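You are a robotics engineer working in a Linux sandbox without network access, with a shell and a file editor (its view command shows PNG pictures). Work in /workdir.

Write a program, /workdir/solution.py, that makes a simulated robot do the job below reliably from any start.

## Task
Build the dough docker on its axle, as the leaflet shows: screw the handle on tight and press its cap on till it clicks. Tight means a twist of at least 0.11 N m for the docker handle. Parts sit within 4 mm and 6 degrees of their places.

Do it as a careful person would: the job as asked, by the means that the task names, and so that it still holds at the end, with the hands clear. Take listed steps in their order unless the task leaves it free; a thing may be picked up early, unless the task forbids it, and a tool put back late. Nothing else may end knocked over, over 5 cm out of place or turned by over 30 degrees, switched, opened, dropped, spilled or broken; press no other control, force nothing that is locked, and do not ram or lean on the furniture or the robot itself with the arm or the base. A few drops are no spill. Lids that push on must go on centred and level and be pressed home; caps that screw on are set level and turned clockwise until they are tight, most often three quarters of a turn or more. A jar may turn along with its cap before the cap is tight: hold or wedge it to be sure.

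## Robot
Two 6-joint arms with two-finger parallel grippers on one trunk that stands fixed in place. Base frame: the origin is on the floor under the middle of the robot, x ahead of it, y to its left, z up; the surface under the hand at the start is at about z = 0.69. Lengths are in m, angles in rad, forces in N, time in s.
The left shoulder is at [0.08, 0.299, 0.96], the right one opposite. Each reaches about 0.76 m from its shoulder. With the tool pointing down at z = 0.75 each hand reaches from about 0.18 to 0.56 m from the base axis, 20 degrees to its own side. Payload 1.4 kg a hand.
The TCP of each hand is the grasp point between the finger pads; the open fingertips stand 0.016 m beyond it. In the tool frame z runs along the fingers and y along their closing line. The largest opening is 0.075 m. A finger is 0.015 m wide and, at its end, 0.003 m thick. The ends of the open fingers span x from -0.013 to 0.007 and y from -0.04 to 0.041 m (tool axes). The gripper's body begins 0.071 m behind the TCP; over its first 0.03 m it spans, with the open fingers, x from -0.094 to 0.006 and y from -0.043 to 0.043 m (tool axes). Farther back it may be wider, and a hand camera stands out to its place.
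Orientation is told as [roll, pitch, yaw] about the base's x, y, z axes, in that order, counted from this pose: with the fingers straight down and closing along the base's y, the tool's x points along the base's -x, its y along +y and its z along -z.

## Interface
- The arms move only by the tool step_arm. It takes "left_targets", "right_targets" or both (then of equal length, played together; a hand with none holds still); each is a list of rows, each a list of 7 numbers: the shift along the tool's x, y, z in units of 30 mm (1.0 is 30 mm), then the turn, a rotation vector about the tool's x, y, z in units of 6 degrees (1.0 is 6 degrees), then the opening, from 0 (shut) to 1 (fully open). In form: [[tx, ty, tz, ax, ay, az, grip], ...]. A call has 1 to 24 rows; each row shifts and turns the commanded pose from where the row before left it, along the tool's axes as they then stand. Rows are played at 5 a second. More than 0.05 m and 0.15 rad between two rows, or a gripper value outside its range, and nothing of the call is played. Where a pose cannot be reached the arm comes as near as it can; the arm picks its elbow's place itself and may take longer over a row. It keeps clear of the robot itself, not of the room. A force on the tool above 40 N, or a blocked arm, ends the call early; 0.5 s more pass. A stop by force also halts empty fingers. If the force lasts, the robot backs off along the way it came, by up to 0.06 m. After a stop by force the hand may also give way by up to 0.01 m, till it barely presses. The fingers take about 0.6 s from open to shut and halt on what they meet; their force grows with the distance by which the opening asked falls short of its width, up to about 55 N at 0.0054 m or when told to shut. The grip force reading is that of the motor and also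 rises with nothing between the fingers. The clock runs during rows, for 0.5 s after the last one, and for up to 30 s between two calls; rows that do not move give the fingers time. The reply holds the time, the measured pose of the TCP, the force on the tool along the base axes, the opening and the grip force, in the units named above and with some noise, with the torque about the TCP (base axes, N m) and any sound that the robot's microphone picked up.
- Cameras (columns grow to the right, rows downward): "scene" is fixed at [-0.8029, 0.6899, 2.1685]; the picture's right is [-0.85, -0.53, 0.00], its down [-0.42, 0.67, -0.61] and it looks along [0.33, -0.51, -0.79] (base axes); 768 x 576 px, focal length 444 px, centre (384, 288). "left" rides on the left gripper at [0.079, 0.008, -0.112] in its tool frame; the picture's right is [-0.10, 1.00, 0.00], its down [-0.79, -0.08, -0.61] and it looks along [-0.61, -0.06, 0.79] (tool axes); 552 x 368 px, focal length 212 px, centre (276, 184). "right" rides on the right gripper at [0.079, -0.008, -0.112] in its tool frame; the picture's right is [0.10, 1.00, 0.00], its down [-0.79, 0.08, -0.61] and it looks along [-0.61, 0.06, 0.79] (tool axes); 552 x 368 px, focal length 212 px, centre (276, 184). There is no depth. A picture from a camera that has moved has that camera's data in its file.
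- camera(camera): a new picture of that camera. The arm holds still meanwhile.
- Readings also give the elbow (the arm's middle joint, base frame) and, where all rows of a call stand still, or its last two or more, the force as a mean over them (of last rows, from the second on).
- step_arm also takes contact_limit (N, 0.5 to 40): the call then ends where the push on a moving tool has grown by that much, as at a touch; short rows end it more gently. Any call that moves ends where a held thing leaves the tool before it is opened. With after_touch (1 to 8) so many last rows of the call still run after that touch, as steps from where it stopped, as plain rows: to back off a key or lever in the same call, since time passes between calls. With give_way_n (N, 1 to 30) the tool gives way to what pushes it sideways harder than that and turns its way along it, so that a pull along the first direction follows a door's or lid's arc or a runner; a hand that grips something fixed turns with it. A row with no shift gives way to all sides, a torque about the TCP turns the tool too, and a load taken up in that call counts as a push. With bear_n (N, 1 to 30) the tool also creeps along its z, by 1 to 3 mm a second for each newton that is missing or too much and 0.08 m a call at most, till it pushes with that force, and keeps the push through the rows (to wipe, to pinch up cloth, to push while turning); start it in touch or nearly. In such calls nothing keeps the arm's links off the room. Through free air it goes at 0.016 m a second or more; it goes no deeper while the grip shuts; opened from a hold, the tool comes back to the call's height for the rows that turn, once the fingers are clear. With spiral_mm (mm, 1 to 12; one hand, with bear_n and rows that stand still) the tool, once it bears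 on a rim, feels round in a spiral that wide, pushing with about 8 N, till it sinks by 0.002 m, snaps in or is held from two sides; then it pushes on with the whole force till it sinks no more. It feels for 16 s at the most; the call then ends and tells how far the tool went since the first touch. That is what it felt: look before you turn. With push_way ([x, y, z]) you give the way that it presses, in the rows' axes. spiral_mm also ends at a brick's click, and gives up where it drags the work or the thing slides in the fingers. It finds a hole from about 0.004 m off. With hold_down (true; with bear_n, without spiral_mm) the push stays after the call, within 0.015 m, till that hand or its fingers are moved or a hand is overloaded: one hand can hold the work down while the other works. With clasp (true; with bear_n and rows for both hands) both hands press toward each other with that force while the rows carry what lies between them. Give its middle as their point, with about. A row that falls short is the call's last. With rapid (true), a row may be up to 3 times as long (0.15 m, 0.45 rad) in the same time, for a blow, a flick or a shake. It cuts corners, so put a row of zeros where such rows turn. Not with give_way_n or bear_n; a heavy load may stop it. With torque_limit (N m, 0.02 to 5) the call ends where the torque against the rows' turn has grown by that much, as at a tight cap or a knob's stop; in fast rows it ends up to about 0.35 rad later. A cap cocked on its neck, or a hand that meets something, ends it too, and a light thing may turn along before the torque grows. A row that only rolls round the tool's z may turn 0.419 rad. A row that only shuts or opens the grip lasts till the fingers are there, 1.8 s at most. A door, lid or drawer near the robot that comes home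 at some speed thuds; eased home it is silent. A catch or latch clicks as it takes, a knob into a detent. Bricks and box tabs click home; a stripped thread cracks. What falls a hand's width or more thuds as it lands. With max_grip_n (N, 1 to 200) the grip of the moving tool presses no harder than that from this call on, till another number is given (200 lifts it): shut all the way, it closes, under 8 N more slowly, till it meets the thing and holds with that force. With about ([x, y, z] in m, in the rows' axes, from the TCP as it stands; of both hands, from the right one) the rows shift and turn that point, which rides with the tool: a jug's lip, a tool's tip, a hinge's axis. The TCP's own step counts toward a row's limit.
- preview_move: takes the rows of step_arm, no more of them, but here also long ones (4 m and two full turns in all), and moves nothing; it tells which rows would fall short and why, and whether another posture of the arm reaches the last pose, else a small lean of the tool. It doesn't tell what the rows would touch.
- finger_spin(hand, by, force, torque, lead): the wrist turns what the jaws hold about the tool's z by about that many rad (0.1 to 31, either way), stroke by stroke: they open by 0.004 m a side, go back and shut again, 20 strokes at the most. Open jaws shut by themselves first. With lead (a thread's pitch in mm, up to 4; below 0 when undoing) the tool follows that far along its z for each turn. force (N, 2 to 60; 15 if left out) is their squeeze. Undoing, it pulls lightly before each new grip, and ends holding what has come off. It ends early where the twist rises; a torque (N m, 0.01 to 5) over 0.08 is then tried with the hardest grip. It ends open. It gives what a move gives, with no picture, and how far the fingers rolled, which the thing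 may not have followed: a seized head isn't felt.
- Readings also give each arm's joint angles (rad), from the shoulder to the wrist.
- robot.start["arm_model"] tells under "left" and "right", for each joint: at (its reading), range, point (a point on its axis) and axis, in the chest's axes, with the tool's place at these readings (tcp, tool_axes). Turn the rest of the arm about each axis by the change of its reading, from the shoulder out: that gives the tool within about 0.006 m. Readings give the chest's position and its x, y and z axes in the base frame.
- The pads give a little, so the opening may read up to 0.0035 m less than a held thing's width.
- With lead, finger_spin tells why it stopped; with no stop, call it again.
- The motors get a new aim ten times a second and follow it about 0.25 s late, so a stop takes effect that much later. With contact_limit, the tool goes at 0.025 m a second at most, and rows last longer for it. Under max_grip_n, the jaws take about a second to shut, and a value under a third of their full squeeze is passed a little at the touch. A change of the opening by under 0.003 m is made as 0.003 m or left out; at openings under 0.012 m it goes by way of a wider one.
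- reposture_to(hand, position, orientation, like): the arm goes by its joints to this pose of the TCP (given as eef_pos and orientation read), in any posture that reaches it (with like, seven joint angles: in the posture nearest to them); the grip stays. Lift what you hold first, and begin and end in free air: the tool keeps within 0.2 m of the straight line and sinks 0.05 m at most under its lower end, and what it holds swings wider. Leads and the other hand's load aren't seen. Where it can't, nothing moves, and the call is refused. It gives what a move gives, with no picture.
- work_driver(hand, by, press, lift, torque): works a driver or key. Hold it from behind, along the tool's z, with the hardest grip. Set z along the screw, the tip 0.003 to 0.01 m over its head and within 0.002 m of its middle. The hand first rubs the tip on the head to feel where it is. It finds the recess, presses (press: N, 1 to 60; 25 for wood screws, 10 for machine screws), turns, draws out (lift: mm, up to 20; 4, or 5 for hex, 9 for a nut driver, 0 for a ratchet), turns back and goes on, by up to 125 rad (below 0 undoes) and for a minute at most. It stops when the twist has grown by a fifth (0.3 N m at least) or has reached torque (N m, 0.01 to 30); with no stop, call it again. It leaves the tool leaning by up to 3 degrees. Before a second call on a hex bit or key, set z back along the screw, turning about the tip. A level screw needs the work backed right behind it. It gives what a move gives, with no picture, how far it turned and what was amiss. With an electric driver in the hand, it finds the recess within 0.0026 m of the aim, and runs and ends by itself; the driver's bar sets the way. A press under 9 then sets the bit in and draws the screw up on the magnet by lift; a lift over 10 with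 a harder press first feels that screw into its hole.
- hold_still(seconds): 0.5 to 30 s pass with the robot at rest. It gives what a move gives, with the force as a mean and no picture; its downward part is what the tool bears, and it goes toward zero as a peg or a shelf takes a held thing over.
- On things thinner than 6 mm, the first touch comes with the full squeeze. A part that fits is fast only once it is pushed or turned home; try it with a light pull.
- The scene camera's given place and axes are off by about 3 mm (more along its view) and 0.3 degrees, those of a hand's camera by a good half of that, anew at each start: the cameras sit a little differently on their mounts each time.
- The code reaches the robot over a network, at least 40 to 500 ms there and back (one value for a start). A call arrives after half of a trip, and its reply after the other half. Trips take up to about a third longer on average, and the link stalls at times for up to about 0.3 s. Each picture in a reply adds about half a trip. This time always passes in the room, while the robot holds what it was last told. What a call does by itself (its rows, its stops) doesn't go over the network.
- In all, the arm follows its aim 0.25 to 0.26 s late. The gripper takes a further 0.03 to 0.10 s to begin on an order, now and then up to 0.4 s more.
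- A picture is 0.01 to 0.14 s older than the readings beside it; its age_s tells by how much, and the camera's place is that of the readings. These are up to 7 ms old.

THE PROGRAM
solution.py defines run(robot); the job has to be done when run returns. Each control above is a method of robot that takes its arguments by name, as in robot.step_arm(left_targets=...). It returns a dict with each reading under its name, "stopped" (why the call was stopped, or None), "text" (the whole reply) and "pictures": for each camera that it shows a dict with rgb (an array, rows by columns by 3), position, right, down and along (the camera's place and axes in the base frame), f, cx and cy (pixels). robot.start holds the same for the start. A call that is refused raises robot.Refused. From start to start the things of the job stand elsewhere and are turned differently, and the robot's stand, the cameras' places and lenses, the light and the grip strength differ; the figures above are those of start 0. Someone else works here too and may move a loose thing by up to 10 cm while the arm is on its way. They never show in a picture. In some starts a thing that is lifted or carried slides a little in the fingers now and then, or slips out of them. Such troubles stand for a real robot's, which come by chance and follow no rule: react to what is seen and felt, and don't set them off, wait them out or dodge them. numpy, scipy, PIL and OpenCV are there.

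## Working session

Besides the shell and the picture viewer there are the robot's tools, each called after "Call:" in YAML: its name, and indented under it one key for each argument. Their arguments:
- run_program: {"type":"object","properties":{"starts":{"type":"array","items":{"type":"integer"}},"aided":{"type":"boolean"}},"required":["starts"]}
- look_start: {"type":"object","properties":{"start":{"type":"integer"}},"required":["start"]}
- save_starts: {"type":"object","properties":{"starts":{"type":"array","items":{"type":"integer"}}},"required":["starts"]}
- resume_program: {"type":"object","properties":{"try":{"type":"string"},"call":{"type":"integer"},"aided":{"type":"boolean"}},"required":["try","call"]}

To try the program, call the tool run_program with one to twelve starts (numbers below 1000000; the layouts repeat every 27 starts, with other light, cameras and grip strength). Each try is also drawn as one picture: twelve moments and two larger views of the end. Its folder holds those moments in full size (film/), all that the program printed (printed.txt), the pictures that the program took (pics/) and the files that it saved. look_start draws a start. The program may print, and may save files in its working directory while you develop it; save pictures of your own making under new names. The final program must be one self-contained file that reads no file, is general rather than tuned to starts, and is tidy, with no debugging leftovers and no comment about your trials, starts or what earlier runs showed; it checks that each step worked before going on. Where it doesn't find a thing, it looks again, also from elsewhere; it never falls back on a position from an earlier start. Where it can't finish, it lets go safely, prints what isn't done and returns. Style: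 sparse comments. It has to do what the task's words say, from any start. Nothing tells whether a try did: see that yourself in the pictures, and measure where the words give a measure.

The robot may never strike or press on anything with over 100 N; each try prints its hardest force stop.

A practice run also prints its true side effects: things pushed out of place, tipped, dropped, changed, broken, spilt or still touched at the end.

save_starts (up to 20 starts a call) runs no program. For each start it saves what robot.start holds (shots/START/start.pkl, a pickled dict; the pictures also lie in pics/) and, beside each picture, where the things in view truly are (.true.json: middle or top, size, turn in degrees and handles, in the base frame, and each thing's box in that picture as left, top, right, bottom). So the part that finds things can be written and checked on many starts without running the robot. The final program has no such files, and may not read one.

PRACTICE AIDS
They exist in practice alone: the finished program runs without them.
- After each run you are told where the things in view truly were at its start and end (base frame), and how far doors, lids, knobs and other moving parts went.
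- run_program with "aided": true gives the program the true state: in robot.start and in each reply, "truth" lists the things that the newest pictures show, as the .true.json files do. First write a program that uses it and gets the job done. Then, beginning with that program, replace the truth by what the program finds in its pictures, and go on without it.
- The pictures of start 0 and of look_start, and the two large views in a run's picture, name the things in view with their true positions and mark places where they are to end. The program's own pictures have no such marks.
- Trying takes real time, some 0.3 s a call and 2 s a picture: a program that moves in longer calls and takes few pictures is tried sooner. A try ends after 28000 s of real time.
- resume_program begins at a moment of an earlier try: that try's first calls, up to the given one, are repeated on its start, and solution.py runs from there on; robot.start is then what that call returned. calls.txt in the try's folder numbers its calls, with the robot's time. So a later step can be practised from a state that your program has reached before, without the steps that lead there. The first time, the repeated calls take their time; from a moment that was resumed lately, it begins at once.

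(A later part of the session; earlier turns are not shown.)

```bash
cd /workdir/dev; sed -n 322,710p job.py
```

```text
class Job:
    """The steps of the leaflet. The left hand builds; either hand brings things within its reach."""

    def __init__(self, robot):
        self.left, self.right = self.arms = [Arm(robot, 'left'), Arm(robot, 'right')]
        self.room = Room(self.arms)
        self.eyes = Eyes(self.arms, self.room)
        self.map, self.staged, self.lost = self.eyes.map, None, []
        self.misses, self.shortfall, self.turned, self.clicks = [], 0.07, 0.0, 0
        self.todo = [f'thread a {kind}' for kind in STACK] + ['set the handle on', 'tighten it', 'press the cap on']
        self.due = Counter(['handle', 'cap'] + STACK)
        self.note = self.eyes.note = robot.note  #D
        self.eyes.truth = self.truth = robot.truth_near  #D

    def trace(self, arm, what):  #D
        self.note(what, ' '.join(arm.trace)); arm.trace = []  #D
  #D
    def leeway(self, arm, mark, R, tips=None):
        """How much room the open hand has round a thing, or the shut hand with its tips so far from it, and straight up."""
        kind, shut = mark.kind, tips is not None
        p, width = (mark.p + tips - R @ FINGERTIPS, 0.001) if shut else (mark.p - R @ grip_point(kind, mark.on_side), opening(kind))
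        low = arm.solve(p, R)
        high = None if low is None else arm.solve(p + LIFT, R, low)
        if high is None:
            return -1.0
        but = ['arm', 'handle'] if kind == 'handle' else ['arm']
        (gap, heights), (upper, _) = [self.room.gaps(arm, q, width, but) for q in (low, high)]
        balls = hand_balls(width)
        gap, centres = np.minimum(gap, upper), p + balls[:, :3] @ R.T
        for other in self.map.marks:
            if other.here and other is not mark and other.kind in SHAPES:
                beside = norm(centres[:, :2] - other.p[:2]) - reach_of(other.kind)
                gap[:len(balls)] = np.minimum(gap[:len(balls)], outside(beside, centres[:, 2] - BOARD - 0.012) - balls[:, 3] + 0.004)
        gap[:6] += 0.008
        top = mark.p + half(kind) * UP
        sight = self.room.fixed(top + np.outer(np.linspace(0.3, 1, 14) ** 2, p + R @ arm.eye + 0.02 * shut * UP - top), ['handle'])
        sweep = arm.sweep(low)
        gap = min(gap.min(), heights[6:len(balls)].min() + 0.008, sight.min() + 0.007, arm.ease(low), arm.ease(high),
                  max(0.027 - 0.012 * abs(sweep[1]), 0.012), 0.022)
        if kind == 'wheel' and not shut:
            gap = min(gap, max(0.0645 - 0.05 * norm(sweep[:2]), 0.008))
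        misses = sum(a is arm and norm(at - mark.p) < 0.02 and norm(turn_of(axes.T @ R)) < 0.3 for a, at, axes in self.misses)
        return gap * 0.7 ** misses if gap > 0 else gap

    def stance(self, arm, mark, lean):
        """The most room for taking a thing at this lean, and the yaw that gives it."""
        best, ahead = (-1.0, None), bearing(arm, mark.p)
        if norm((mark.p - arm.base)[:2]) < 0.55 + 0.15 * lean:
            for yaw in dict.fromkeys(round(snap(mark.kind, ahead + 0.16 * k, mark.spin), 4) for k in sorted(range(-12, 13), key=abs)):
                if not mark.on_side or np.cos(yaw - mark.spin) * np.sign(lean) < -0.9:
                    best = max(best, (self.leeway(arm, mark, tool(yaw, lean)), yaw), key=lambda b: b[0])
                if best[0] > 0.02:
                    break
        return best

    def grips(self, mark):
        """The arms and leans with which a thing may be taken, the handiest first; a steep lean lets the hand turn it up."""
        left, right, lean = self.left, self.right, self.lean_for(mark.kind)
        if mark.upturned or mark.on_side and mark.kind == 'handle':
            return [(arm, lean) for lean in ((0.7,) if mark.upturned else (0.7, -0.65, 0.6, -0.55)) for arm in self.arms]
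        options = [(left, lean), (left, lean + 0.1), (right, 0.35), (left, 0.3), (right, 0.5), (left, 0.6), (right, 0.25),
                   (right, 0.6), (left, 0.7), (right, 0.7)]
        if mark.kind != 'wheel':
            options += [(arm, back) for back in (0.15, 0.0, -0.25, -0.45, -0.6) for arm in self.arms]
        return options if mark.up[2, 2] > 0.99 else []

    def plan(self, mark):
        """The room there is for taking a thing, and with which arm, yaw and lean."""
        best = (-1.0,)
        for arm, lean in self.grips(mark):
            gap, yaw = self.stance(arm, mark, lean)
            best = max(best, (gap, arm, yaw, lean), key=lambda b: b[0])
            if gap > ROOMY:
                break
        self.note('plan', mark.kind, mark.p, best[0], best[1:] and (best[1].side, *map(float, best[2:])))  #D
        return best

    def over_axle(self, held):
        """A yaw at which the left hand can do its work on the axle with this grip, or None."""
        arm, eyes = self.left, self.eyes
        if not 0.2 < held.lean() < 0.72:
            return None
        ahead = bearing(arm, eyes.tip.p)
        if held.kind == 'handle':
            yaws, turns, heights = ahead + np.pi / 4 + np.array([0, -0.15, 0.15, -0.3]), (0.15, -0.8, -1.75), (TIP + 0.06, TIP + 0.02)
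        else:
            yaws = [snap('wheel', ahead - 0.25, self.room.block.spin) + k * PIN_PITCH for k in (0, 1, -1)]
            turns, heights = (0,), (TIP + 0.1, TIP + 0.05) if held.kind == 'cap' else (TIP + 0.035, TIP - 0.065)
        for yaw in yaws:
            postures = (arm.solve(*held.carry(eyes.axis(z), yaw + turn)) for z in heights for turn in turns)
            if all(arm.ease(q) > 0.012 and self.room.gaps(arm, q, 0.06, ['arm', 'axle', 'stack'])[0].min() > 0.012 for q in postures):
                return yaw
        return None

    def lean_for(self, kind):
        for lean in (0.38, 0.45, 0.52, 0.59):
            if self.over_axle(Held(kind, grip_point(kind), tool(0, lean - self.shortfall).T)) is not None:
                return lean
        return 0.65

    def miss(self, mark):
        self.eyes.forget(mark)
        self.lost.append((mark.kind, mark.p))
        raise Trouble(f'the {mark.kind} is not where it was')

    def sight(self, arm, mark, touch=None):
        """Where the thing lies as seen from the hand; a touch counts unless a finger may have met the thing instead."""
        find = self.eyes.look(arm, mark).get(mark)
        if not find:
            self.miss(mark)
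        excess = 0.0
        if touch and abs(self.offset(arm, mark.p)[1]) < 0.005:
            self.note('touch', touch.excess()[0] * 1e3)  #D
            excess = self.map.feel(touch)
        return self.map.pictures[-1].hit(find.uv, mark.p[2] + excess)

    def offset(self, arm, p):
        """How far the fingers are ahead of a place, to its left and above it."""
        return (arm.place_of(PINCH) - p) @ rot([0, 0, arm.yaw()])

    def land(self, arm, p, floor, above, within, steep=True):
        """Set the fingertips down on what stands this high at a place."""
        tip = arm.fingertip()
        free = arm.lower(PINCH, np.r_[p[:2], floor + (arm.place_of(PINCH) - arm.place_of(tip))[2]], above, within, steep)
        self.trace(arm, 'land')  #D
        self.note('landed', self.offset(arm, p) * 1e3, 'tip %.1f' % (1e3 * (arm.place_of(tip)[2] - floor)), arm.force, self.truth(p))  #D
        return None if free else Touch(arm, tip, floor)

    def straddle(self, arm, mark, p):
        """Set the open fingers on the board either side of a thing: the touch tells the height, a look the place."""
        touch = self.land(arm, p, BOARD, 0.012, 0.002)
        for slack in () if mark.on_side else (0.002, 0.0035, 0.005):
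            p = self.sight(arm, mark, touch)
            (ahead, aside, _), high = self.offset(arm, p), arm.place_of(arm.fingertip())[2] - BOARD
            self.note('seen', self.offset(arm, p) * 1e3, high * 1e3)  #D
            if abs(ahead) < slack and abs(aside) < 0.003 and high < 0.0016:
                break
            touch = self.land(arm, p, BOARD, 0.005 if abs(aside) < 0.004 else 0.012, 0.001)
        return p

    def wedge(self, arm, mark, p):
        """Feel for a wheel's top, then set the fingertips between its pins, which show where to aim from then on."""
        touch, floor = self.land(arm, p, BOARD + 0.009, 0.008, 0.002), BOARD + 0.0042
        arm.centre(PINCH, arm.place_of(PINCH), 0.0045, 1)
        arm.jaws(opening('wheel'))
        p, shift = self.sight(arm, mark, touch), 0.0
        for retry in (0.0015, -0.001, 0.003, 0.0):
            aim = p + rot([0, 0, arm.yaw()]) @ [arm.bite + shift, -0.003 * arm.sweep(arm.q)[1], 0]
            self.land(arm, aim, floor, 0.008, 0.001, steep=False)
            p = self.sight(arm, mark)
            (ahead, aside, _), high = self.offset(arm, p), arm.place_of(arm.fingertip())[2] - floor
            self.note('seen', self.offset(arm, p) * 1e3, high * 1e3, 'aim', (arm.bite + shift) * 1e3)  #D
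            if abs(ahead - 0.0015) < 0.004 and abs(aside) < 0.003 and high < 0.0008:
                arm.bite += 0.4 * (ahead - 0.0013 - arm.bite)
                break
            if high < 0.0028:
                shift = retry
        return p

    def flank(self, arm, mark, _):
        """Bring the open fingers round the handle."""
        R = arm.pose()[1]
        arm.glide(self.sight(arm, mark) - R @ CLASP, R, step=0.005)
        p = self.sight(arm, mark)
        arm.centre(CLASP, p)
        return p

    def approach(self, mark, arm, R, p, width):
        """Bring the hand over p for a try at a thing; planning shuns that pose from now on, unless the try works."""
        self.misses.append((arm, mark.p.copy(), R))
        mark.failures += 1
        self.room.park(self.arms[arm is self.left])
        arm.grip = width / OPENING
        self.room.travel(arm, arm.solve(p + LIFT, R))

    def pick(self, mark, arm, yaw, lean):
        kind, R, point = mark.kind, tool(yaw, lean), grip_point(mark.kind, mark.on_side)
        self.approach(mark, arm, R, mark.p - R @ point, 0.018 if kind == 'wheel' else opening(kind))
        p = self.sight(arm, mark)
        if kind == 'cap' and self.eyes.tumbled(kind) and not mark.upturned and self.eyes.hollow(p):
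            mark.upturned = True
            raise Trouble('the cap lies upside down')
        R = tool(snap(kind, yaw, mark.spin), lean)
        arm.move(p - R @ point + 0.022 * UP, R, step=0.006)
        p = (self.flank if point is CLASP else self.wedge if kind == 'wheel' else self.straddle)(arm, mark, p)
        if point is PINCH and arm.place_of(arm.fingertip())[2] > BOARD + 0.007:
            raise Trouble(f'the fingers do not get down beside the {kind}')
        arm.jaws(0, max_grip_n=35)
        self.note('shut', arm.width, (arm.place_of(point) - p) * 1e3, arm.force)  #D
        if arm.width < 0.3 * WIDTHS[kind]:
            self.miss(mark)
        if abs(arm.width - WIDTHS[kind]) > 0.002:
            raise Trouble(f'the {kind} was not gripped well')
        self.eyes.forget(mark)
        self.misses.pop()
        at, R = arm.pose()
        tip = -np.sign(lean) * np.pi / 2 * (mark.on_side or mark.upturned)
        arm.held = Held(kind, (p - at) @ R * [1, 0, 1], R.T @ rot([0, 0, arm.yaw()]) @ rot([0, tip, 0]))
        arm.held.upturned = mark.upturned
        self.rise(arm)
        self.eyes.look(arm)

    def rise(self, arm, lift=LIFT):
        """Take the hand straight up, or else up and back toward its shoulder."""
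        p, R = arm.pose()
        goals = [p + lift - back * heading(bearing(arm, p)) for back in (0, 0.004, 0.01, 0.02)]
        arm.move(next((goal for goal in goals if arm.line(goal, R)), goals[0]), R)

    def spare(self, kind, places):
        """How far a thing's edge would be from the block, the other things and the board's rim at these places."""
        x, y, _ = self.room.local(places).T
        gaps = [outside(np.abs(x) - 0.038, np.abs(y) - 0.038), self.room.inland(places)]
        gaps += [norm((places - m.p)[:, :2]) - radius_of(m.kind) for m in self.map.marks if m.here and m.kind in WIDTHS]
        return np.min(gaps, 0) - radius_of(kind)

    def havens(self, mark):
        """Short straight ways to places where a hand can take a thing well, or to which it may be pushed over."""
        kind, lean, found = mark.kind, self.lean_for(mark.kind), []
        if mark.on_side:
            ways = np.outer([0.04] if mark is self.staged else [0.04, -0.04], heading(mark.spin))
            spare = self.spare(kind, mark.p + ways)
            return ways[spare >= min(spare.max(), 0.015)]
        for distance in (0.04, 0.06, 0.09, 0.12, 0.15, 0.18):
            for angle in np.arange(12) * np.pi / 6:
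                way = np.r_[mark.p[:2], BOARD + half(kind)] + np.outer(np.linspace(0, distance, 12), heading(angle))
                spare, spot = self.spare(kind, way), Mark(kind, way[-1], (0.01, 0.01, 2e-4))
                spot.spin = mark.spin
                if spare[-1] > 0.015 and spare.min() > min(spare[0], 0.005) - 0.001 and any(
                        self.stance(arm, spot, lean)[0] > 0.02 for arm, lean in ((self.left, lean), (self.right, 0.35))):
                    found.append(spot.p - mark.p)
            if len(found) > 3:
                break
        return found

    def slide_plan(self, mark):
        """The room there is for sliding a thing to a better place, and with which arm and tool axes, and where to."""
        poses, mark.here = [], False
        leans, rolls = (-0.65, -0.35, 0, 0.2, 0.45, 0.7), (0, 0.3, -0.3, 0.6, -0.6)
        for arm, turn, lean, roll in itertools.product(self.arms, np.arange(-8, 9) * 0.3, leans, rolls):
            R = tool(bearing(arm, mark.p) + turn, lean, roll)
            gap = self.leeway(arm, mark, R, half(mark.kind) * UP) if norm((mark.p - arm.base)[:2]) < 0.7 else -1.0
            poses.append((gap, 0.001 * abs(turn) + 0.004 * abs(roll) + 0.004 * abs(lean - 0.4), arm, R))
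        plans = [(-1.0, -1.0)]
        for way in self.havens(mark):
            for _, cost, arm, R in sorted(poses, key=lambda pose: pose[1] - pose[0])[:25]:
                gap = min(self.leeway(arm, mark, R, hook(mark, way) + share * way) for share in (0, 0.5, 1))
                plans.append((gap - cost - 0.05 * norm(way) + 0.003 * R[:, 0] @ way / norm(way), gap, arm, R, way))
        mark.here = True
        return max(plans, key=lambda plan: plan[0])[1:]

    def dip(self, arm, mark, p, tips):
        """Set the shut fingertips into a part's bore, or else on its top right behind that."""
        for _ in range(3):
            arm.lower(FINGERTIPS, p + tips, 0.008, 0.0015)
            self.trace(arm, 'hook')  #D
            self.note('hooked', (arm.place_of(FINGERTIPS) - p - tips) * 1e3, arm.force, self.truth(p))  #D
            find = (arm.place_of(FINGERTIPS) - p - tips) @ mark.up[:, 2] > -0.0025 and self.eyes.look(arm, mark).get(mark)
            if not find:
                break
            at, picture = arm.place_of(FINGERTIPS) - tips, self.map.pictures[-1]
            ray = picture.rays(find.uv)
            p = picture.p + ray * ((at - picture.p) @ mark.up[:, 2]) / (ray @ mark.up[:, 2])
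            self.note('hooked seen', (at - p) * 1e3)  #D
            if norm(at - p) < 0.0028:
                break

    def slide(self, mark, arm, R, way):
        """Draw a thing along with the shut fingertips in its bore; push the cap before them, and what stands on its rim over."""
        tips = hook(mark, way)
        self.approach(mark, arm, R, mark.p + tips - R @ FINGERTIPS, 0.0)
        arm.move(self.sight(arm, mark) + tips - R @ FINGERTIPS + 0.022 * UP, R, step=0.006)
        p = self.sight(arm, mark)
        if mark.kind == 'cap' or mark.on_side:
            arm.glide(p + tips - R @ FINGERTIPS, R, step=0.004)
            self.note('hooked', (arm.place_of(FINGERTIPS) - p - tips) * 1e3, arm.force, self.truth(p))  #D
            arm.shoot()  #D
            arm.glide(p + tips * [0.7, 0.7, 1] + way - R @ FINGERTIPS, R, step=0.004)
        else:
            self.dip(arm, mark, p, tips)
            at, R = arm.pose()
            arm.glide(at + way, R, step=0.004, pressing=True, bear_n=2, push_way=[float(x) for x in -R[2]])
            arm.restart()
        self.eyes.forget(mark)
        self.lost.append((mark.kind, p + way))
        self.note('drawn', (arm.place_of(FINGERTIPS) - p - way - tips) * 1e3, arm.force)  #D
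        arm.shoot()  #D
        self.rise(arm)
        self.eyes.look(arm)
        self.note('slid', self.truth(p + way))  #D

    def free_spot(self, arm):
        """A mark on the board where this hand can set its load down and the left can take it well; and the yaw for that."""
        held, block = arm.held, self.room.block
        grid = np.mgrid[-0.15:0.151:0.02, -0.38:0.381:0.02, 0:1].reshape(3, -1).T @ rot([0, 0, block.spin]).T
        spots = grid + np.r_[block.p[:2], BOARD + half(held.kind)]
        for mark in self.map.marks:
            if mark.here and mark is not self.eyes.tip:
                spots = spots[norm((spots - mark.p)[:, :2]) > radius_of(held.kind) + (0.08 if mark is block else radius_of(mark.kind) + 0.022)]
        reaches = ((arm, 0.42 + 0.25 * min(held.lean(), 0), 1.1), (self.left, 0.42, 1.0))
        cost = 0.3 * norm(spots - arm.pose()[0]) + sum(w * np.abs(norm((spots - a.base)[:, :2]) - r) for a, r, w in reaches)
        cost += np.maximum(0.08 - self.room.inland(spots), 0)
        if self.staged:
            cost -= norm(spots - self.staged.p) < 0.012
        best, lean = (TIGHT, None), self.lean_for(held.kind)
        for p in spots[np.argsort(cost)][:120]:
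            mark = Mark(held.kind, p, (0.004, 0.004, 2e-4))
            mark.spin = snap(held.kind, 0, 0) + bearing(self.left, p)
            gap, yaw = self.stance(arm, mark, held.safe_lean())
            if gap > best[0]:
                best = max(best, (min(gap, self.stance(self.left, mark, lean)[0]), (mark, yaw)), key=lambda b: b[0])
            if best[0] > 0.02:
                break
        if not best[1]:
            raise Trouble('no free place to set a thing down')
        self.note('put', best[1][0].p, best[1][1], best[0])  #D
        return best[1]

    def put(self, arm):
        held = arm.held
        mark, yaw = self.free_spot(arm)
        self.room.park(self.arms[arm is self.left])
        self.room.travel(arm, arm.solve(*held.carry(mark.p + LIFT, yaw)))
        self.eyes.look(arm)
        arm.glide(*held.carry(mark.p + 0.01 * UP, yaw), step=0.006)
        arm.sink(held.p, mark.p[2] - 0.01)
        self.trace(arm, 'set')  #D
        if held.upturned:
            mark.p[2], mark.up, mark.spin = BOARD + radius_of(held.kind), ON_SIDE, yaw
        self.staged = self.map.add(held.kind, np.r_[arm.place_of(held.p)[:2], mark.p[2]], mark.spread)
        self.staged.up, self.staged.spin = mark.up, mark.spin
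        arm.release(opening(held.kind))
        self.rise(arm)
        if held.kind == 'handle':
            self.room.posts['handle'] = (self.staged.p, 0.018, BOARD + 0.07)
        self.sight(arm, self.staged)

    def recount(self):
        """Look for what has gone missing."""
        while self.lost:
            kind, place = self.lost.pop()
            self.eyes.search(kind, self.due[kind], place)

    def choose(self, marks):
        """The best of these things to take, with its plan; None where one had to be slid to a better place first."""
        marks = sorted(marks, key=lambda m: (m.failures, m is not self.staged, m.hits < 3, norm(m.p - self.eyes.tip.p)))
        best = (-1.0,)
        for mark in marks:
            gap, *plan = self.plan(mark)
            best = max(best, (gap, mark, *plan), key=lambda b: b[0])
            if gap > ROOMY:
                break
        for mark in marks:
            if best[0] < SNUG and mark.kind in SHAPES:
                gap, *plan = self.slide_plan(mark)
                self.note('slide plan', mark.p, gap, plan and (plan[0].side, plan[1][:, 2], plan[2]))  #D
                if gap > max(best[0], BARELY):
                    self.slide(mark, *plan)
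                    return None
        if best[0] < BARELY:
            raise Trouble(f'a {marks[0].kind} cannot be reached')
        return best[1:]

    def clear_block(self):
        """While the axle is bare, move away what could not be taken well beside a full one."""
        tip, posts = self.eyes.tip, self.room.posts
        for _ in range(5):
            self.recount()
            posts['stack'] = (tip.p, PIN_RADIUS, CROWN)
            known = [m for kind, count in self.due.items() for m in sorted(self.map.of(kind), key=lambda m: -m.hits)[:count]]
            cramped = [m for m in known if norm((m.p - tip.p)[:2]) < 0.1 and self.plan(m)[0] < SNUG]
            del posts['stack']
            if not cramped:
                break
            plan = self.choose(cramped)
            if plan:
                self.pick(*plan)
                self.put(plan[1])

    def fetch(self, kind):
        """Get a thing of this kind into the left hand; returns the yaw for the work on the axle."""
        for _ in range(5):
            self.recount()
            if not self.eyes.search(kind, 1, self.eyes.tip.p, thorough=True):
                raise Trouble(f'no {kind} was found')
            plan = self.choose(self.map.of(kind))
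            if not plan:
                continue
            _, arm, _, lean = plan
```

```bash
cd /workdir/dev; cat core.py
```

```text
"""Build the dough docker: thread flanges, wheels and spacers on the axle, screw the handle on, press the cap home."""
import itertools
from collections import Counter
from contextlib import suppress
from functools import cached_property

import cv2
import numpy as np
from scipy.spatial.transform import Rotation

COUNTER, BOARD = 0.69, 0.702
BOARD_HALF = np.array([0.19, 0.42])
# Heights of the block's top, the axle's collar, its shoulder and its tip.
BLOCK, COLLAR, SHOULDER, TIP = BOARD + np.array([0.045, 0.0725, 0.205, 0.217])
UP = np.array([0.0, 0.0, 1.0])
DOWN = np.diag([-1.0, 1.0, -1.0])
OPENING, TOUCH, BUMP = 0.075, 4.0, 10.0


class Trouble(Exception):
    """A step did not work."""


class Dropped(Trouble):
    """The held thing is gone."""

    def __init__(self, kind, place):
        super().__init__(f'the {kind} slipped out of the fingers')
        self.kind, self.place = kind, place


def rot(v):
    return cv2.Rodrigues(np.asarray(v, float))[0]


def turn_of(R):
    return Rotation.from_matrix(R).as_rotvec()


def cross(a, b):
    return a[..., [1, 2, 0]] * b[..., [2, 0, 1]] - a[..., [2, 0, 1]] * b[..., [1, 2, 0]]


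def norm(v):
    return np.linalg.norm(v, axis=-1)


def wrap(angle, period=2 * np.pi):
    return (angle + period / 2) % period - period / 2


def heading(yaw):
    return np.array([np.cos(yaw), np.sin(yaw), 0.0])


def bearing(arm, p):
    return np.arctan2(*(p - arm.base)[1::-1])


def tool(yaw, lean, roll=0.0):
    """Tool axes with the fingers leaning toward the heading; without roll their closing line is level."""
    return rot([0, 0, yaw]) @ rot([roll, 0, 0]) @ rot([0, -lean, 0]) @ DOWN


def camera_axes(shot):
    u, _, v = np.linalg.svd(np.array([shot['right'], shot['down'], shot['along']]).T)
    return u @ v


class Arm:
    """One arm: its kinematics, a learnt model of where the hand truly is, and moves that lead the joints' friction."""

    JOINTS = [0, 1, 3, 4, 5, 6]
    # A sliding joint trails its command by FRICTION and by STRAIN for each N m of load, give or take SCATTER.
    FRICTION = np.array([5.2, 4.5, 8.7, 14.5, 12, 12.8]) * 1e-3
    STRAIN = np.array([0, 2.5, 1.25, 0, 0, 0]) * 1e-3
    SAG = np.array([0, -0.3, -0.7, -1, 0, 0]) * 1e-3
    SCATTER = np.array([3, 3.8, 5.3, 5.5, 3.8, 4]) * 1e-3
    DRIFT = np.diag(np.repeat([5e-5, 1.2e-4], 3) ** 2)
    BACKLASH = np.array([-2.2, -1.2, 0, -0.8, -2.7, -3.3]) * 1e-3
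    LEVERS = np.array([1, 1, 1, 0.2, 0.2, 0.2])
    TERMS = 54

    def __init__(self, robot, side):
        self.robot, self.side = robot, side
        start = robot.start
        model = start['arm_model'][side]
        chest, origin = np.array(start['chest axes']).T, np.array(start['chest position'])
        self.zero = np.array(model['at'])[self.JOINTS]
        self.limits = np.array(model['range'])[self.JOINTS]
        self.points = np.array(model['point'])[self.JOINTS] @ chest.T + origin
        axes = np.array(model['axis'])[self.JOINTS] @ chest.T
        self.axes = axes / norm(axes)[:, None]
        self.tcp = chest @ np.array(model['tcp']) + origin
        self.tcp_axes = rot(turn_of(chest @ np.array(model['tool_axes']).T))
        shot = start['pictures'][side]
        self.eye = (np.array(shot['position']) - self.tcp) @ self.tcp_axes
        self.eye_axes = self.tcp_axes.T @ camera_axes(shot)
        self.base = self.points[0]
        self.theta, self.middle, self.bite = np.zeros(self.TERMS), 0.0, 0.0007
        self.q, self.play = self.zero.copy(), np.zeros(6)
        self.grip, self.held, self.covered, self.clicks, self.dropped = 1.0, None, [None], 0, set()
        self.read(start)
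        self.restart(0.005)
        self.trace = []  #D

    def restart(self, spread=0.02):
        """Take the command to be about where the arm is."""
        self.anchor, _, J, _ = self.chain(self.q)
        self.aim, self.doubt = self.q, J @ J.T * spread ** 2

    def chain(self, q):
        """Tool pose, Jacobian and joint places for the readings q."""
        R, t = np.eye(3), np.zeros(3)
        points, axes = np.empty((6, 3)), np.empty((6, 3))
        for i in range(6):
            points[i], axes[i] = R @ self.points[i] + t, R @ self.axes[i]
            R = R @ rot(self.axes[i] * (q[i] - self.zero[i]))
            t = points[i] - R @ self.points[i]
        p = R @ self.tcp + t
        return p, R @ self.tcp_axes, np.vstack([cross(axes, p - points).T, axes.T]), points

    @staticmethod
    def load(p, R, J, P):
        """The torque of the arm's weight on each joint."""
        masses = np.array([1.0, 1.0, 0.4, 0.35, 0.6])
        centres = np.array([(P[1] + P[2]) / 2, (P[2] + P[3]) / 2, P[4], P[5], p + R @ [-0.04, 0, -0.09]])
        arms = np.triu(np.ones((6, 6)))[:, 1:, None] * (centres - P[:, None])
        return 9.81 * (J[3:].T * cross(masses @ arms, -UP)).sum(1)

    def lead(self, q, way):
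        """How far the command lies ahead of joints that slide this way."""
        load = self.load(*self.chain(q))
        return way * (self.FRICTION + self.STRAIN * np.abs(load)) + self.SAG * load

    def model(self, q, play=0.0):
        """True tool pose, Jacobian, true camera pose and that pose's change with each learnt term."""
        load = self.load(*self.chain(q))
        swing = q - [0, 0.7, 1.4, 0.8, 1.57, 0]
        terms = np.array([np.full(6, 0.04), 0.01 * load, 0.002 * play * np.ones(6), 0.015 * swing, 0.01 * swing ** 2])
        p, R, J, P = self.chain(q + self.BACKLASH * play + (terms * self.theta[:30].reshape(5, 6)).sum(0))
        links = np.array([P[2] - P[1], P[3] - P[2], p - P[3]])
        eye, eye_axes = p + R @ self.eye, R @ self.eye_axes
        shifts = np.vstack([0.008 * np.eye(3), 0.003 * R.T, 0.007 * links])
        turns = np.vstack([0.012 * np.eye(3), 0.012 * R.T, 0.03 * links])
        pivots = np.vstack([[P[0]] * 3, [p] * 3, P[1:4]])
        body = np.vstack([np.hstack([shifts, 0 * shifts]), np.hstack([cross(turns, p - pivots), turns])]).T
        spin = 0.003 * eye_axes.T
        mount = np.vstack([np.hstack([0.0015 * eye_axes.T, 0 * spin]), np.hstack([cross(spin, p - eye), spin])]).T
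        twist = body @ self.theta[30:48]
        p, R = p + twist[:3], rot(twist[3:]) @ R
        eye_axes = R @ self.eye_axes
        eye = p + R @ self.eye + 0.0015 * eye_axes @ self.theta[48:51]
        eye_axes = eye_axes @ rot(0.003 * self.theta[51:])
        return p + self.middle * R[:, 1], R, J, eye, eye_axes, np.hstack([J * row for row in terms] + [body, mount])

    def pose(self):
        return self.model(self.q, self.play)[:2]

    def place_of(self, point):
        p, R = self.pose()
        return p + R @ point

    def yaw(self):
        R = self.pose()[1]
        return np.arctan2(-R[0, 1], R[1, 1])

    def invert(self, p, R, q, forward, margin):
        q = np.array(q, float)
        low, high = self.limits[:, 0] + margin, self.limits[:, 1] - margin
        low[2] = 0.35
        for _ in range(25):
            at, axes, J = forward(q)[:3]
            error = self.LEVERS * np.r_[p - at, cv2.Rodrigues(R @ axes.T)[0].ravel()]
            if norm(error) < 2e-5:
                break
            J = J * self.LEVERS[:, None]
            step = J.T @ np.linalg.solve(J @ J.T + 2e-5 * np.eye(6), error)
            moved = np.clip(q + step * min(1, 0.5 / np.abs(step).max()), low, high)
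            if np.abs(moved - q).max() < 2e-5:
                break
            q = moved
        return q, norm(error)

    def solve(self, p, R, seed=None):
        """Readings that truly put the hand at this pose, or None."""
        if seed is None:
            out = p - self.base
            seed = np.array([np.arctan2(out[1], out[0]) * self.axes[0, 2], 0.7, 1.4, 0.8, 1.57, 0])
            seed, miss = self.invert(p, R, seed, self.chain, 0.0)
            if miss > 0.02:
                return None
        q, miss = self.invert(p, R, seed, self.model, 0.04)
        return q if miss < 3e-4 and q[2] > 0.42 else None

    def ease(self, q):
        """How far a posture is from a stretched elbow and from the joints' limits, scaled like a clearance."""
        if q is None:
            return -1.0
        return min(0.08 * (q[2] - 0.5), 0.2 * (np.min([q - self.limits[:, 0], self.limits[:, 1] - q]) - 0.05))

    def blend(self, p, R):
        """The coarse joint readings, refined by a reading of the tool's pose."""
        at, axes, J, _ = self.chain(self.joints)
        J = J * self.LEVERS[:, None]
        return self.joints + np.linalg.solve(J.T @ J + 0.02 * np.eye(6), J.T @ (self.LEVERS * np.r_[p - at, turn_of(R @ axes.T)]))

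    def read(self, reply):
        side = self.side
        self.joints = np.array(reply[side + '_joint angles'])[self.JOINTS]
        q = self.blend(reply[side + '_eef_pos'], Rotation.from_euler('xyz', reply[side + '_orientation']).as_matrix() @ DOWN)
        self.play = np.clip(self.play + (q - self.q) / 0.003, -1, 1)
        self.q, self.reply = q, reply
        self.width = reply[side + '_width']
        self.force = np.array(reply[side + '_contact_force'])
        self.torque = np.array(reply[side + '_ft_torque'])

    def rows(self, aims, grip):
        """step_arm rows that take the commanded pose through these joint aims."""
        rows, last = [], self.aim
        p, R = self.chain(last)[:2]
        for aim in aims:
            at, axes = self.chain(aim)[:2]
            parts = int(max(norm(at - p) / 0.04, norm(turn_of(R.T @ axes)) / 0.13)) + 1
            for k in range(1, parts + 1):
                at, axes = self.chain(last + (aim - last) * k / parts)[:2]
                rows.append([*map(float, (at - p) @ R / 0.03), *map(float, turn_of(R.T @ axes) / np.radians(6)), grip])
                p, R = at, axes
            last = aim
        return rows

    def send(self, rows, **options):
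        for first in range(0, len(rows), 24):
            try:
                self.read(self.robot.step_arm(**{self.side + '_targets': rows[first:first + 24]}, **options))
            except self.robot.Refused as refusal:
                raise Trouble(f'a move was refused ({refusal})') from None
            self.clicks += any('heard' in line and ('snap' in line or 'click' in line) for line in self.reply['text'].splitlines())
            stopped = self.reply['stopped'] or 'out of reach' in self.reply['text']
            if stopped:
                self.restart()
            if self.held and self.width < 0.6 * WIDTHS[self.held.kind]:
                kind, self.held = self.held.kind, None
                self.dropped.add(kind)
                raise Dropped(kind, self.pose()[0])
            if stopped:
                return False
        return True

    def follow(self, path, rest=3, idle=0.0, pressing=False, **options):
        """Take the readings along a joint path; the command runs ahead of each joint by its friction."""
        aims, last, turned, way = [], self.q, self.q, np.full(6, idle)
        for q in path:
            ahead = np.where(np.abs(q - last) > 3e-4, np.sign(q - last), way)
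            turned, way = np.where(ahead * way < 0, last, turned), ahead
            if not aims:
                start = last + self.lead(last, way)
                aims += [(self.aim + start) / 2, start] * bool(((start - self.aim) * way).max() > 0.006)
            aims.append(q + self.lead(q, way))
            last = q
        rows, self.aim = self.rows(aims + aims[-1:] * rest, self.grip), aims[-1]
        if not self.send(rows, **options):
            return False
        moved = self.q - turned
        self.learn(np.sign(moved) * (np.abs(moved) > 0.004) * (not pressing and self.force[2] < TOUCH), len(rows))
        return True

    def learn(self, way, rows):
        """Joints that have slid lie at the edge of their friction, which tells how far the commanded pose has drifted."""
        p, _, J, _ = self.chain(self.aim)
        carry, by_joint, slid = np.eye(6), np.linalg.inv(J), way != 0
        carry[:3, 3:] = cross(np.eye(3), p - self.anchor).T
        doubt, H = carry @ self.doubt @ carry.T + rows * self.DRIFT, by_joint[slid]
        gain = doubt @ H.T @ np.linalg.inv(H @ doubt @ H.T + np.diag(self.SCATTER[slid] ** 2))
        self.error = np.where(slid, self.aim - self.q - self.lead(self.q, way), np.nan)  #D
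        self.aim = self.aim - by_joint @ gain @ (self.aim - self.q - self.lead(self.q, way))[slid]
        self.anchor, self.doubt = p, doubt - gain @ H @ doubt

    def line(self, p, R, step=0.008, seed=None):
        """Joint path along the straight line from the present true pose, or None."""
        q = self.q if seed is None else seed
        at, axes = self.model(q)[:2]
        turn = turn_of(R @ axes.T)
        count = int(max(norm(p - at) / step, norm(turn) / (5 * step))) + 1
        path = []
        for k in np.arange(1, count + 1) / count:
            q = self.solve(at + k * (p - at), rot(k * turn) @ axes, q)
            if q is None:
                return None
            path.append(q)
        return path

    def glide(self, p, R, step=0.008, **options):
        path = self.line(p, R, step)
        if path is None:
            raise Trouble('a place is out of reach')
        return self.follow(path, **options)

    def move(self, p, R, step=0.008):
        """Go straight to a pose in free air."""
        for _ in range(3):
            if not self.glide(p, R, step) or norm(self.force) > BUMP:
                raise Trouble('the hand was stopped')
            if norm(self.pose()[0] - p) < 0.008:
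                break
        if norm(self.pose()[0] - p) > 0.02:
            raise Trouble('the hand falls short')

    def rates(self, point, q):
        """Where a point of the tool is, and how it moves with each joint."""
        p, R, J = self.model(q, self.play)[:3]
        return p + R @ point, J[:3] + cross(J[3:].T, R @ point).T

    def sweep(self, q):
        """How far the fingers go ahead, to their left and up for each unit that the shoulder lifts them."""
        _, R, J, _ = self.chain(q)
        return J[:3, 1] @ rot([0, 0, np.arctan2(-R[0, 1], R[1, 1])]) / J[2, 1]

    def nudge(self, *steps, **options):
        """Turn waist, shoulder and elbow by these small steps, one after the other."""
        path = [self.q]
        for step in filter(np.any, steps):
            path += list(path[-1] + np.linspace(0, np.r_[step, 0, 0, 0], int(np.abs(step).max() / 0.008) + 2)[1:])
        if not self.follow(path[1:], rest=1, **options):
            raise Trouble('the hand was stopped')

    def centre(self, point, aim, above=0.0, within=0.001):
        """Set waist and elbow so that the shoulder swings a point of the tool through the aim, and wait so far above it."""
        kick = np.zeros(3)
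        for _ in range(12):
            before, step = self.q, np.zeros(3)
            for _ in range(3):
                at, J = self.rates(point, before + np.r_[step, 0, 0, 0])
                step += np.linalg.solve(J[:, :3], aim - at)
            levers = norm((J[:2, :3] - np.outer(J[:2, 1] / J[2, 1], J[2, :3])).T)
            self.trace.append('(%.1f %.1f %.1f)' % (*(1e3 * step * levers)[::2], 1e3 * (self.place_of(point) - aim)[2]))  #D
            step *= np.abs(step) * levers > within * np.array([0.8, 1, 1])
            low = aim[2] + above - self.place_of(point)[2] - J[2, 2] * step[2]
            step[1] = low / J[2, 1] * (not -0.002 - 0.3 * above < low < 0.0015)
            if not step.any():
                break
            stride = step + kick * (kick * step > 0)
            self.nudge(*[stride * [0, 1, 0], stride * [1, 0, 1]][::1 if low > 0 else -1])
            kick = ((self.q - before)[:3] * np.sign(step) < 0.002) * (kick + 0.003 * np.sign(step)) * (step != 0)

    def sink(self, point, z, via=None):
        """Lower a point of the tool by the shoulder, the wrist braced; False where it comes to bear above z."""
        start, lag, skid, limit = self.q, np.zeros(3), 0.0, 0.009 + 0.3 * self.lead(self.q, 1)[1]
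        for _ in range(25):
            (at, J), before = self.rates(point, self.q), self.q
            if at[2] < z:
                return True
            if lag[1] > limit or skid > 0.001 or J[2, 3:] @ (before - start)[3:] > 0.0006:
                break
            step = np.array([0, np.clip((z - at[2]) / J[2, 1], lag[1] + 0.005, limit + 0.006), 0])
            if via is not None:
                # The shoulder's swing draws the point in; down to via the elbow makes up for that.
                want = np.linalg.solve(J[:, :3], np.r_[via[:2], max(via[2], at[2] - 0.002)] - at)
                step[1:] = lag[1] + max(want[1], 0.006), min(want[2] + lag[2], -0.0005) * (want[2] < -0.002)
            self.nudge(step, idle=-0.5 * np.sign(J[2]) * [0, 0, 1, 1, 0, 0], pressing=True)
            lag = np.where(step != 0, np.maximum(step + (before - self.q)[:3], [0, 0, -1]), lag)
            moved = self.place_of(point) - at
            skid += (moved[2] > -0.0005 and not step[2]) * max(moved @ heading(bearing(self, at)), 0)
            self.trace.append('%.1f/%.0f,%.0f/%.1f/[%.1f]' % (1e3 * (self.place_of(point)[2] - z), *1e3 * lag[1:], self.force[2], 1e3 * (self.place_of(point) - (at if via is None else via)) @ heading(bearing(self, at))))  #D
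        return False

    def lower(self, point, aim, above, within, steep=True):
        """Bring a point of the tool down through the aim from so far above it; False where it comes to bear."""
        sweep, via = self.sweep(self.q), None
        self.trace.append('slant %.2f drift %.2f' % (norm(sweep[:2]), sweep[1]))  #D
        if steep and (norm(sweep[:2]) > 1 or abs(sweep[1]) * above > 0.004):
            via = aim + 0.0015 * rot([0, 0, self.yaw()]) @ sweep / norm(sweep[:2])
            self.centre(point, np.r_[via[:2], aim[2] + above], 0.0, within)
        else:
            self.centre(point, aim, above, within)
        return self.sink(point, aim[2] - 0.007, via)

    def fingertip(self):
        """The lowest corner of the fingers, in the tool's frame."""
        corners = np.vstack([(Picture.FINGER[:3] + [0, self.width / 2, 0]) * [1, sign, 1] for sign in (-1, 1)])
        return corners[np.argmin(corners @ self.pose()[1][2])]

    def push(self, force):
        """Press straight down with this force, then ease off."""
        for newtons in (force, 1):
            way = [float(x) for x in -self.pose()[1][2]]
            self.send([[0.0] * 6 + [self.grip]] * 8, bear_n=newtons, push_way=way)
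        self.restart()

    def jaws(self, width, **options):
        self.grip = float(np.clip(width / OPENING, 0, 1))
        self.send([[0.0] * 6 + [self.grip]] * 2, **options)

    def release(self, width):
        self.held = None
        self.jaws(width)

    def shoot(self):
        shot = self.robot.camera(camera=self.side)['pictures'][self.side]
        R = camera_axes(shot) @ self.eye_axes.T
        return Picture(shot, self, self.blend(shot['position'] - R @ self.eye, R))
```

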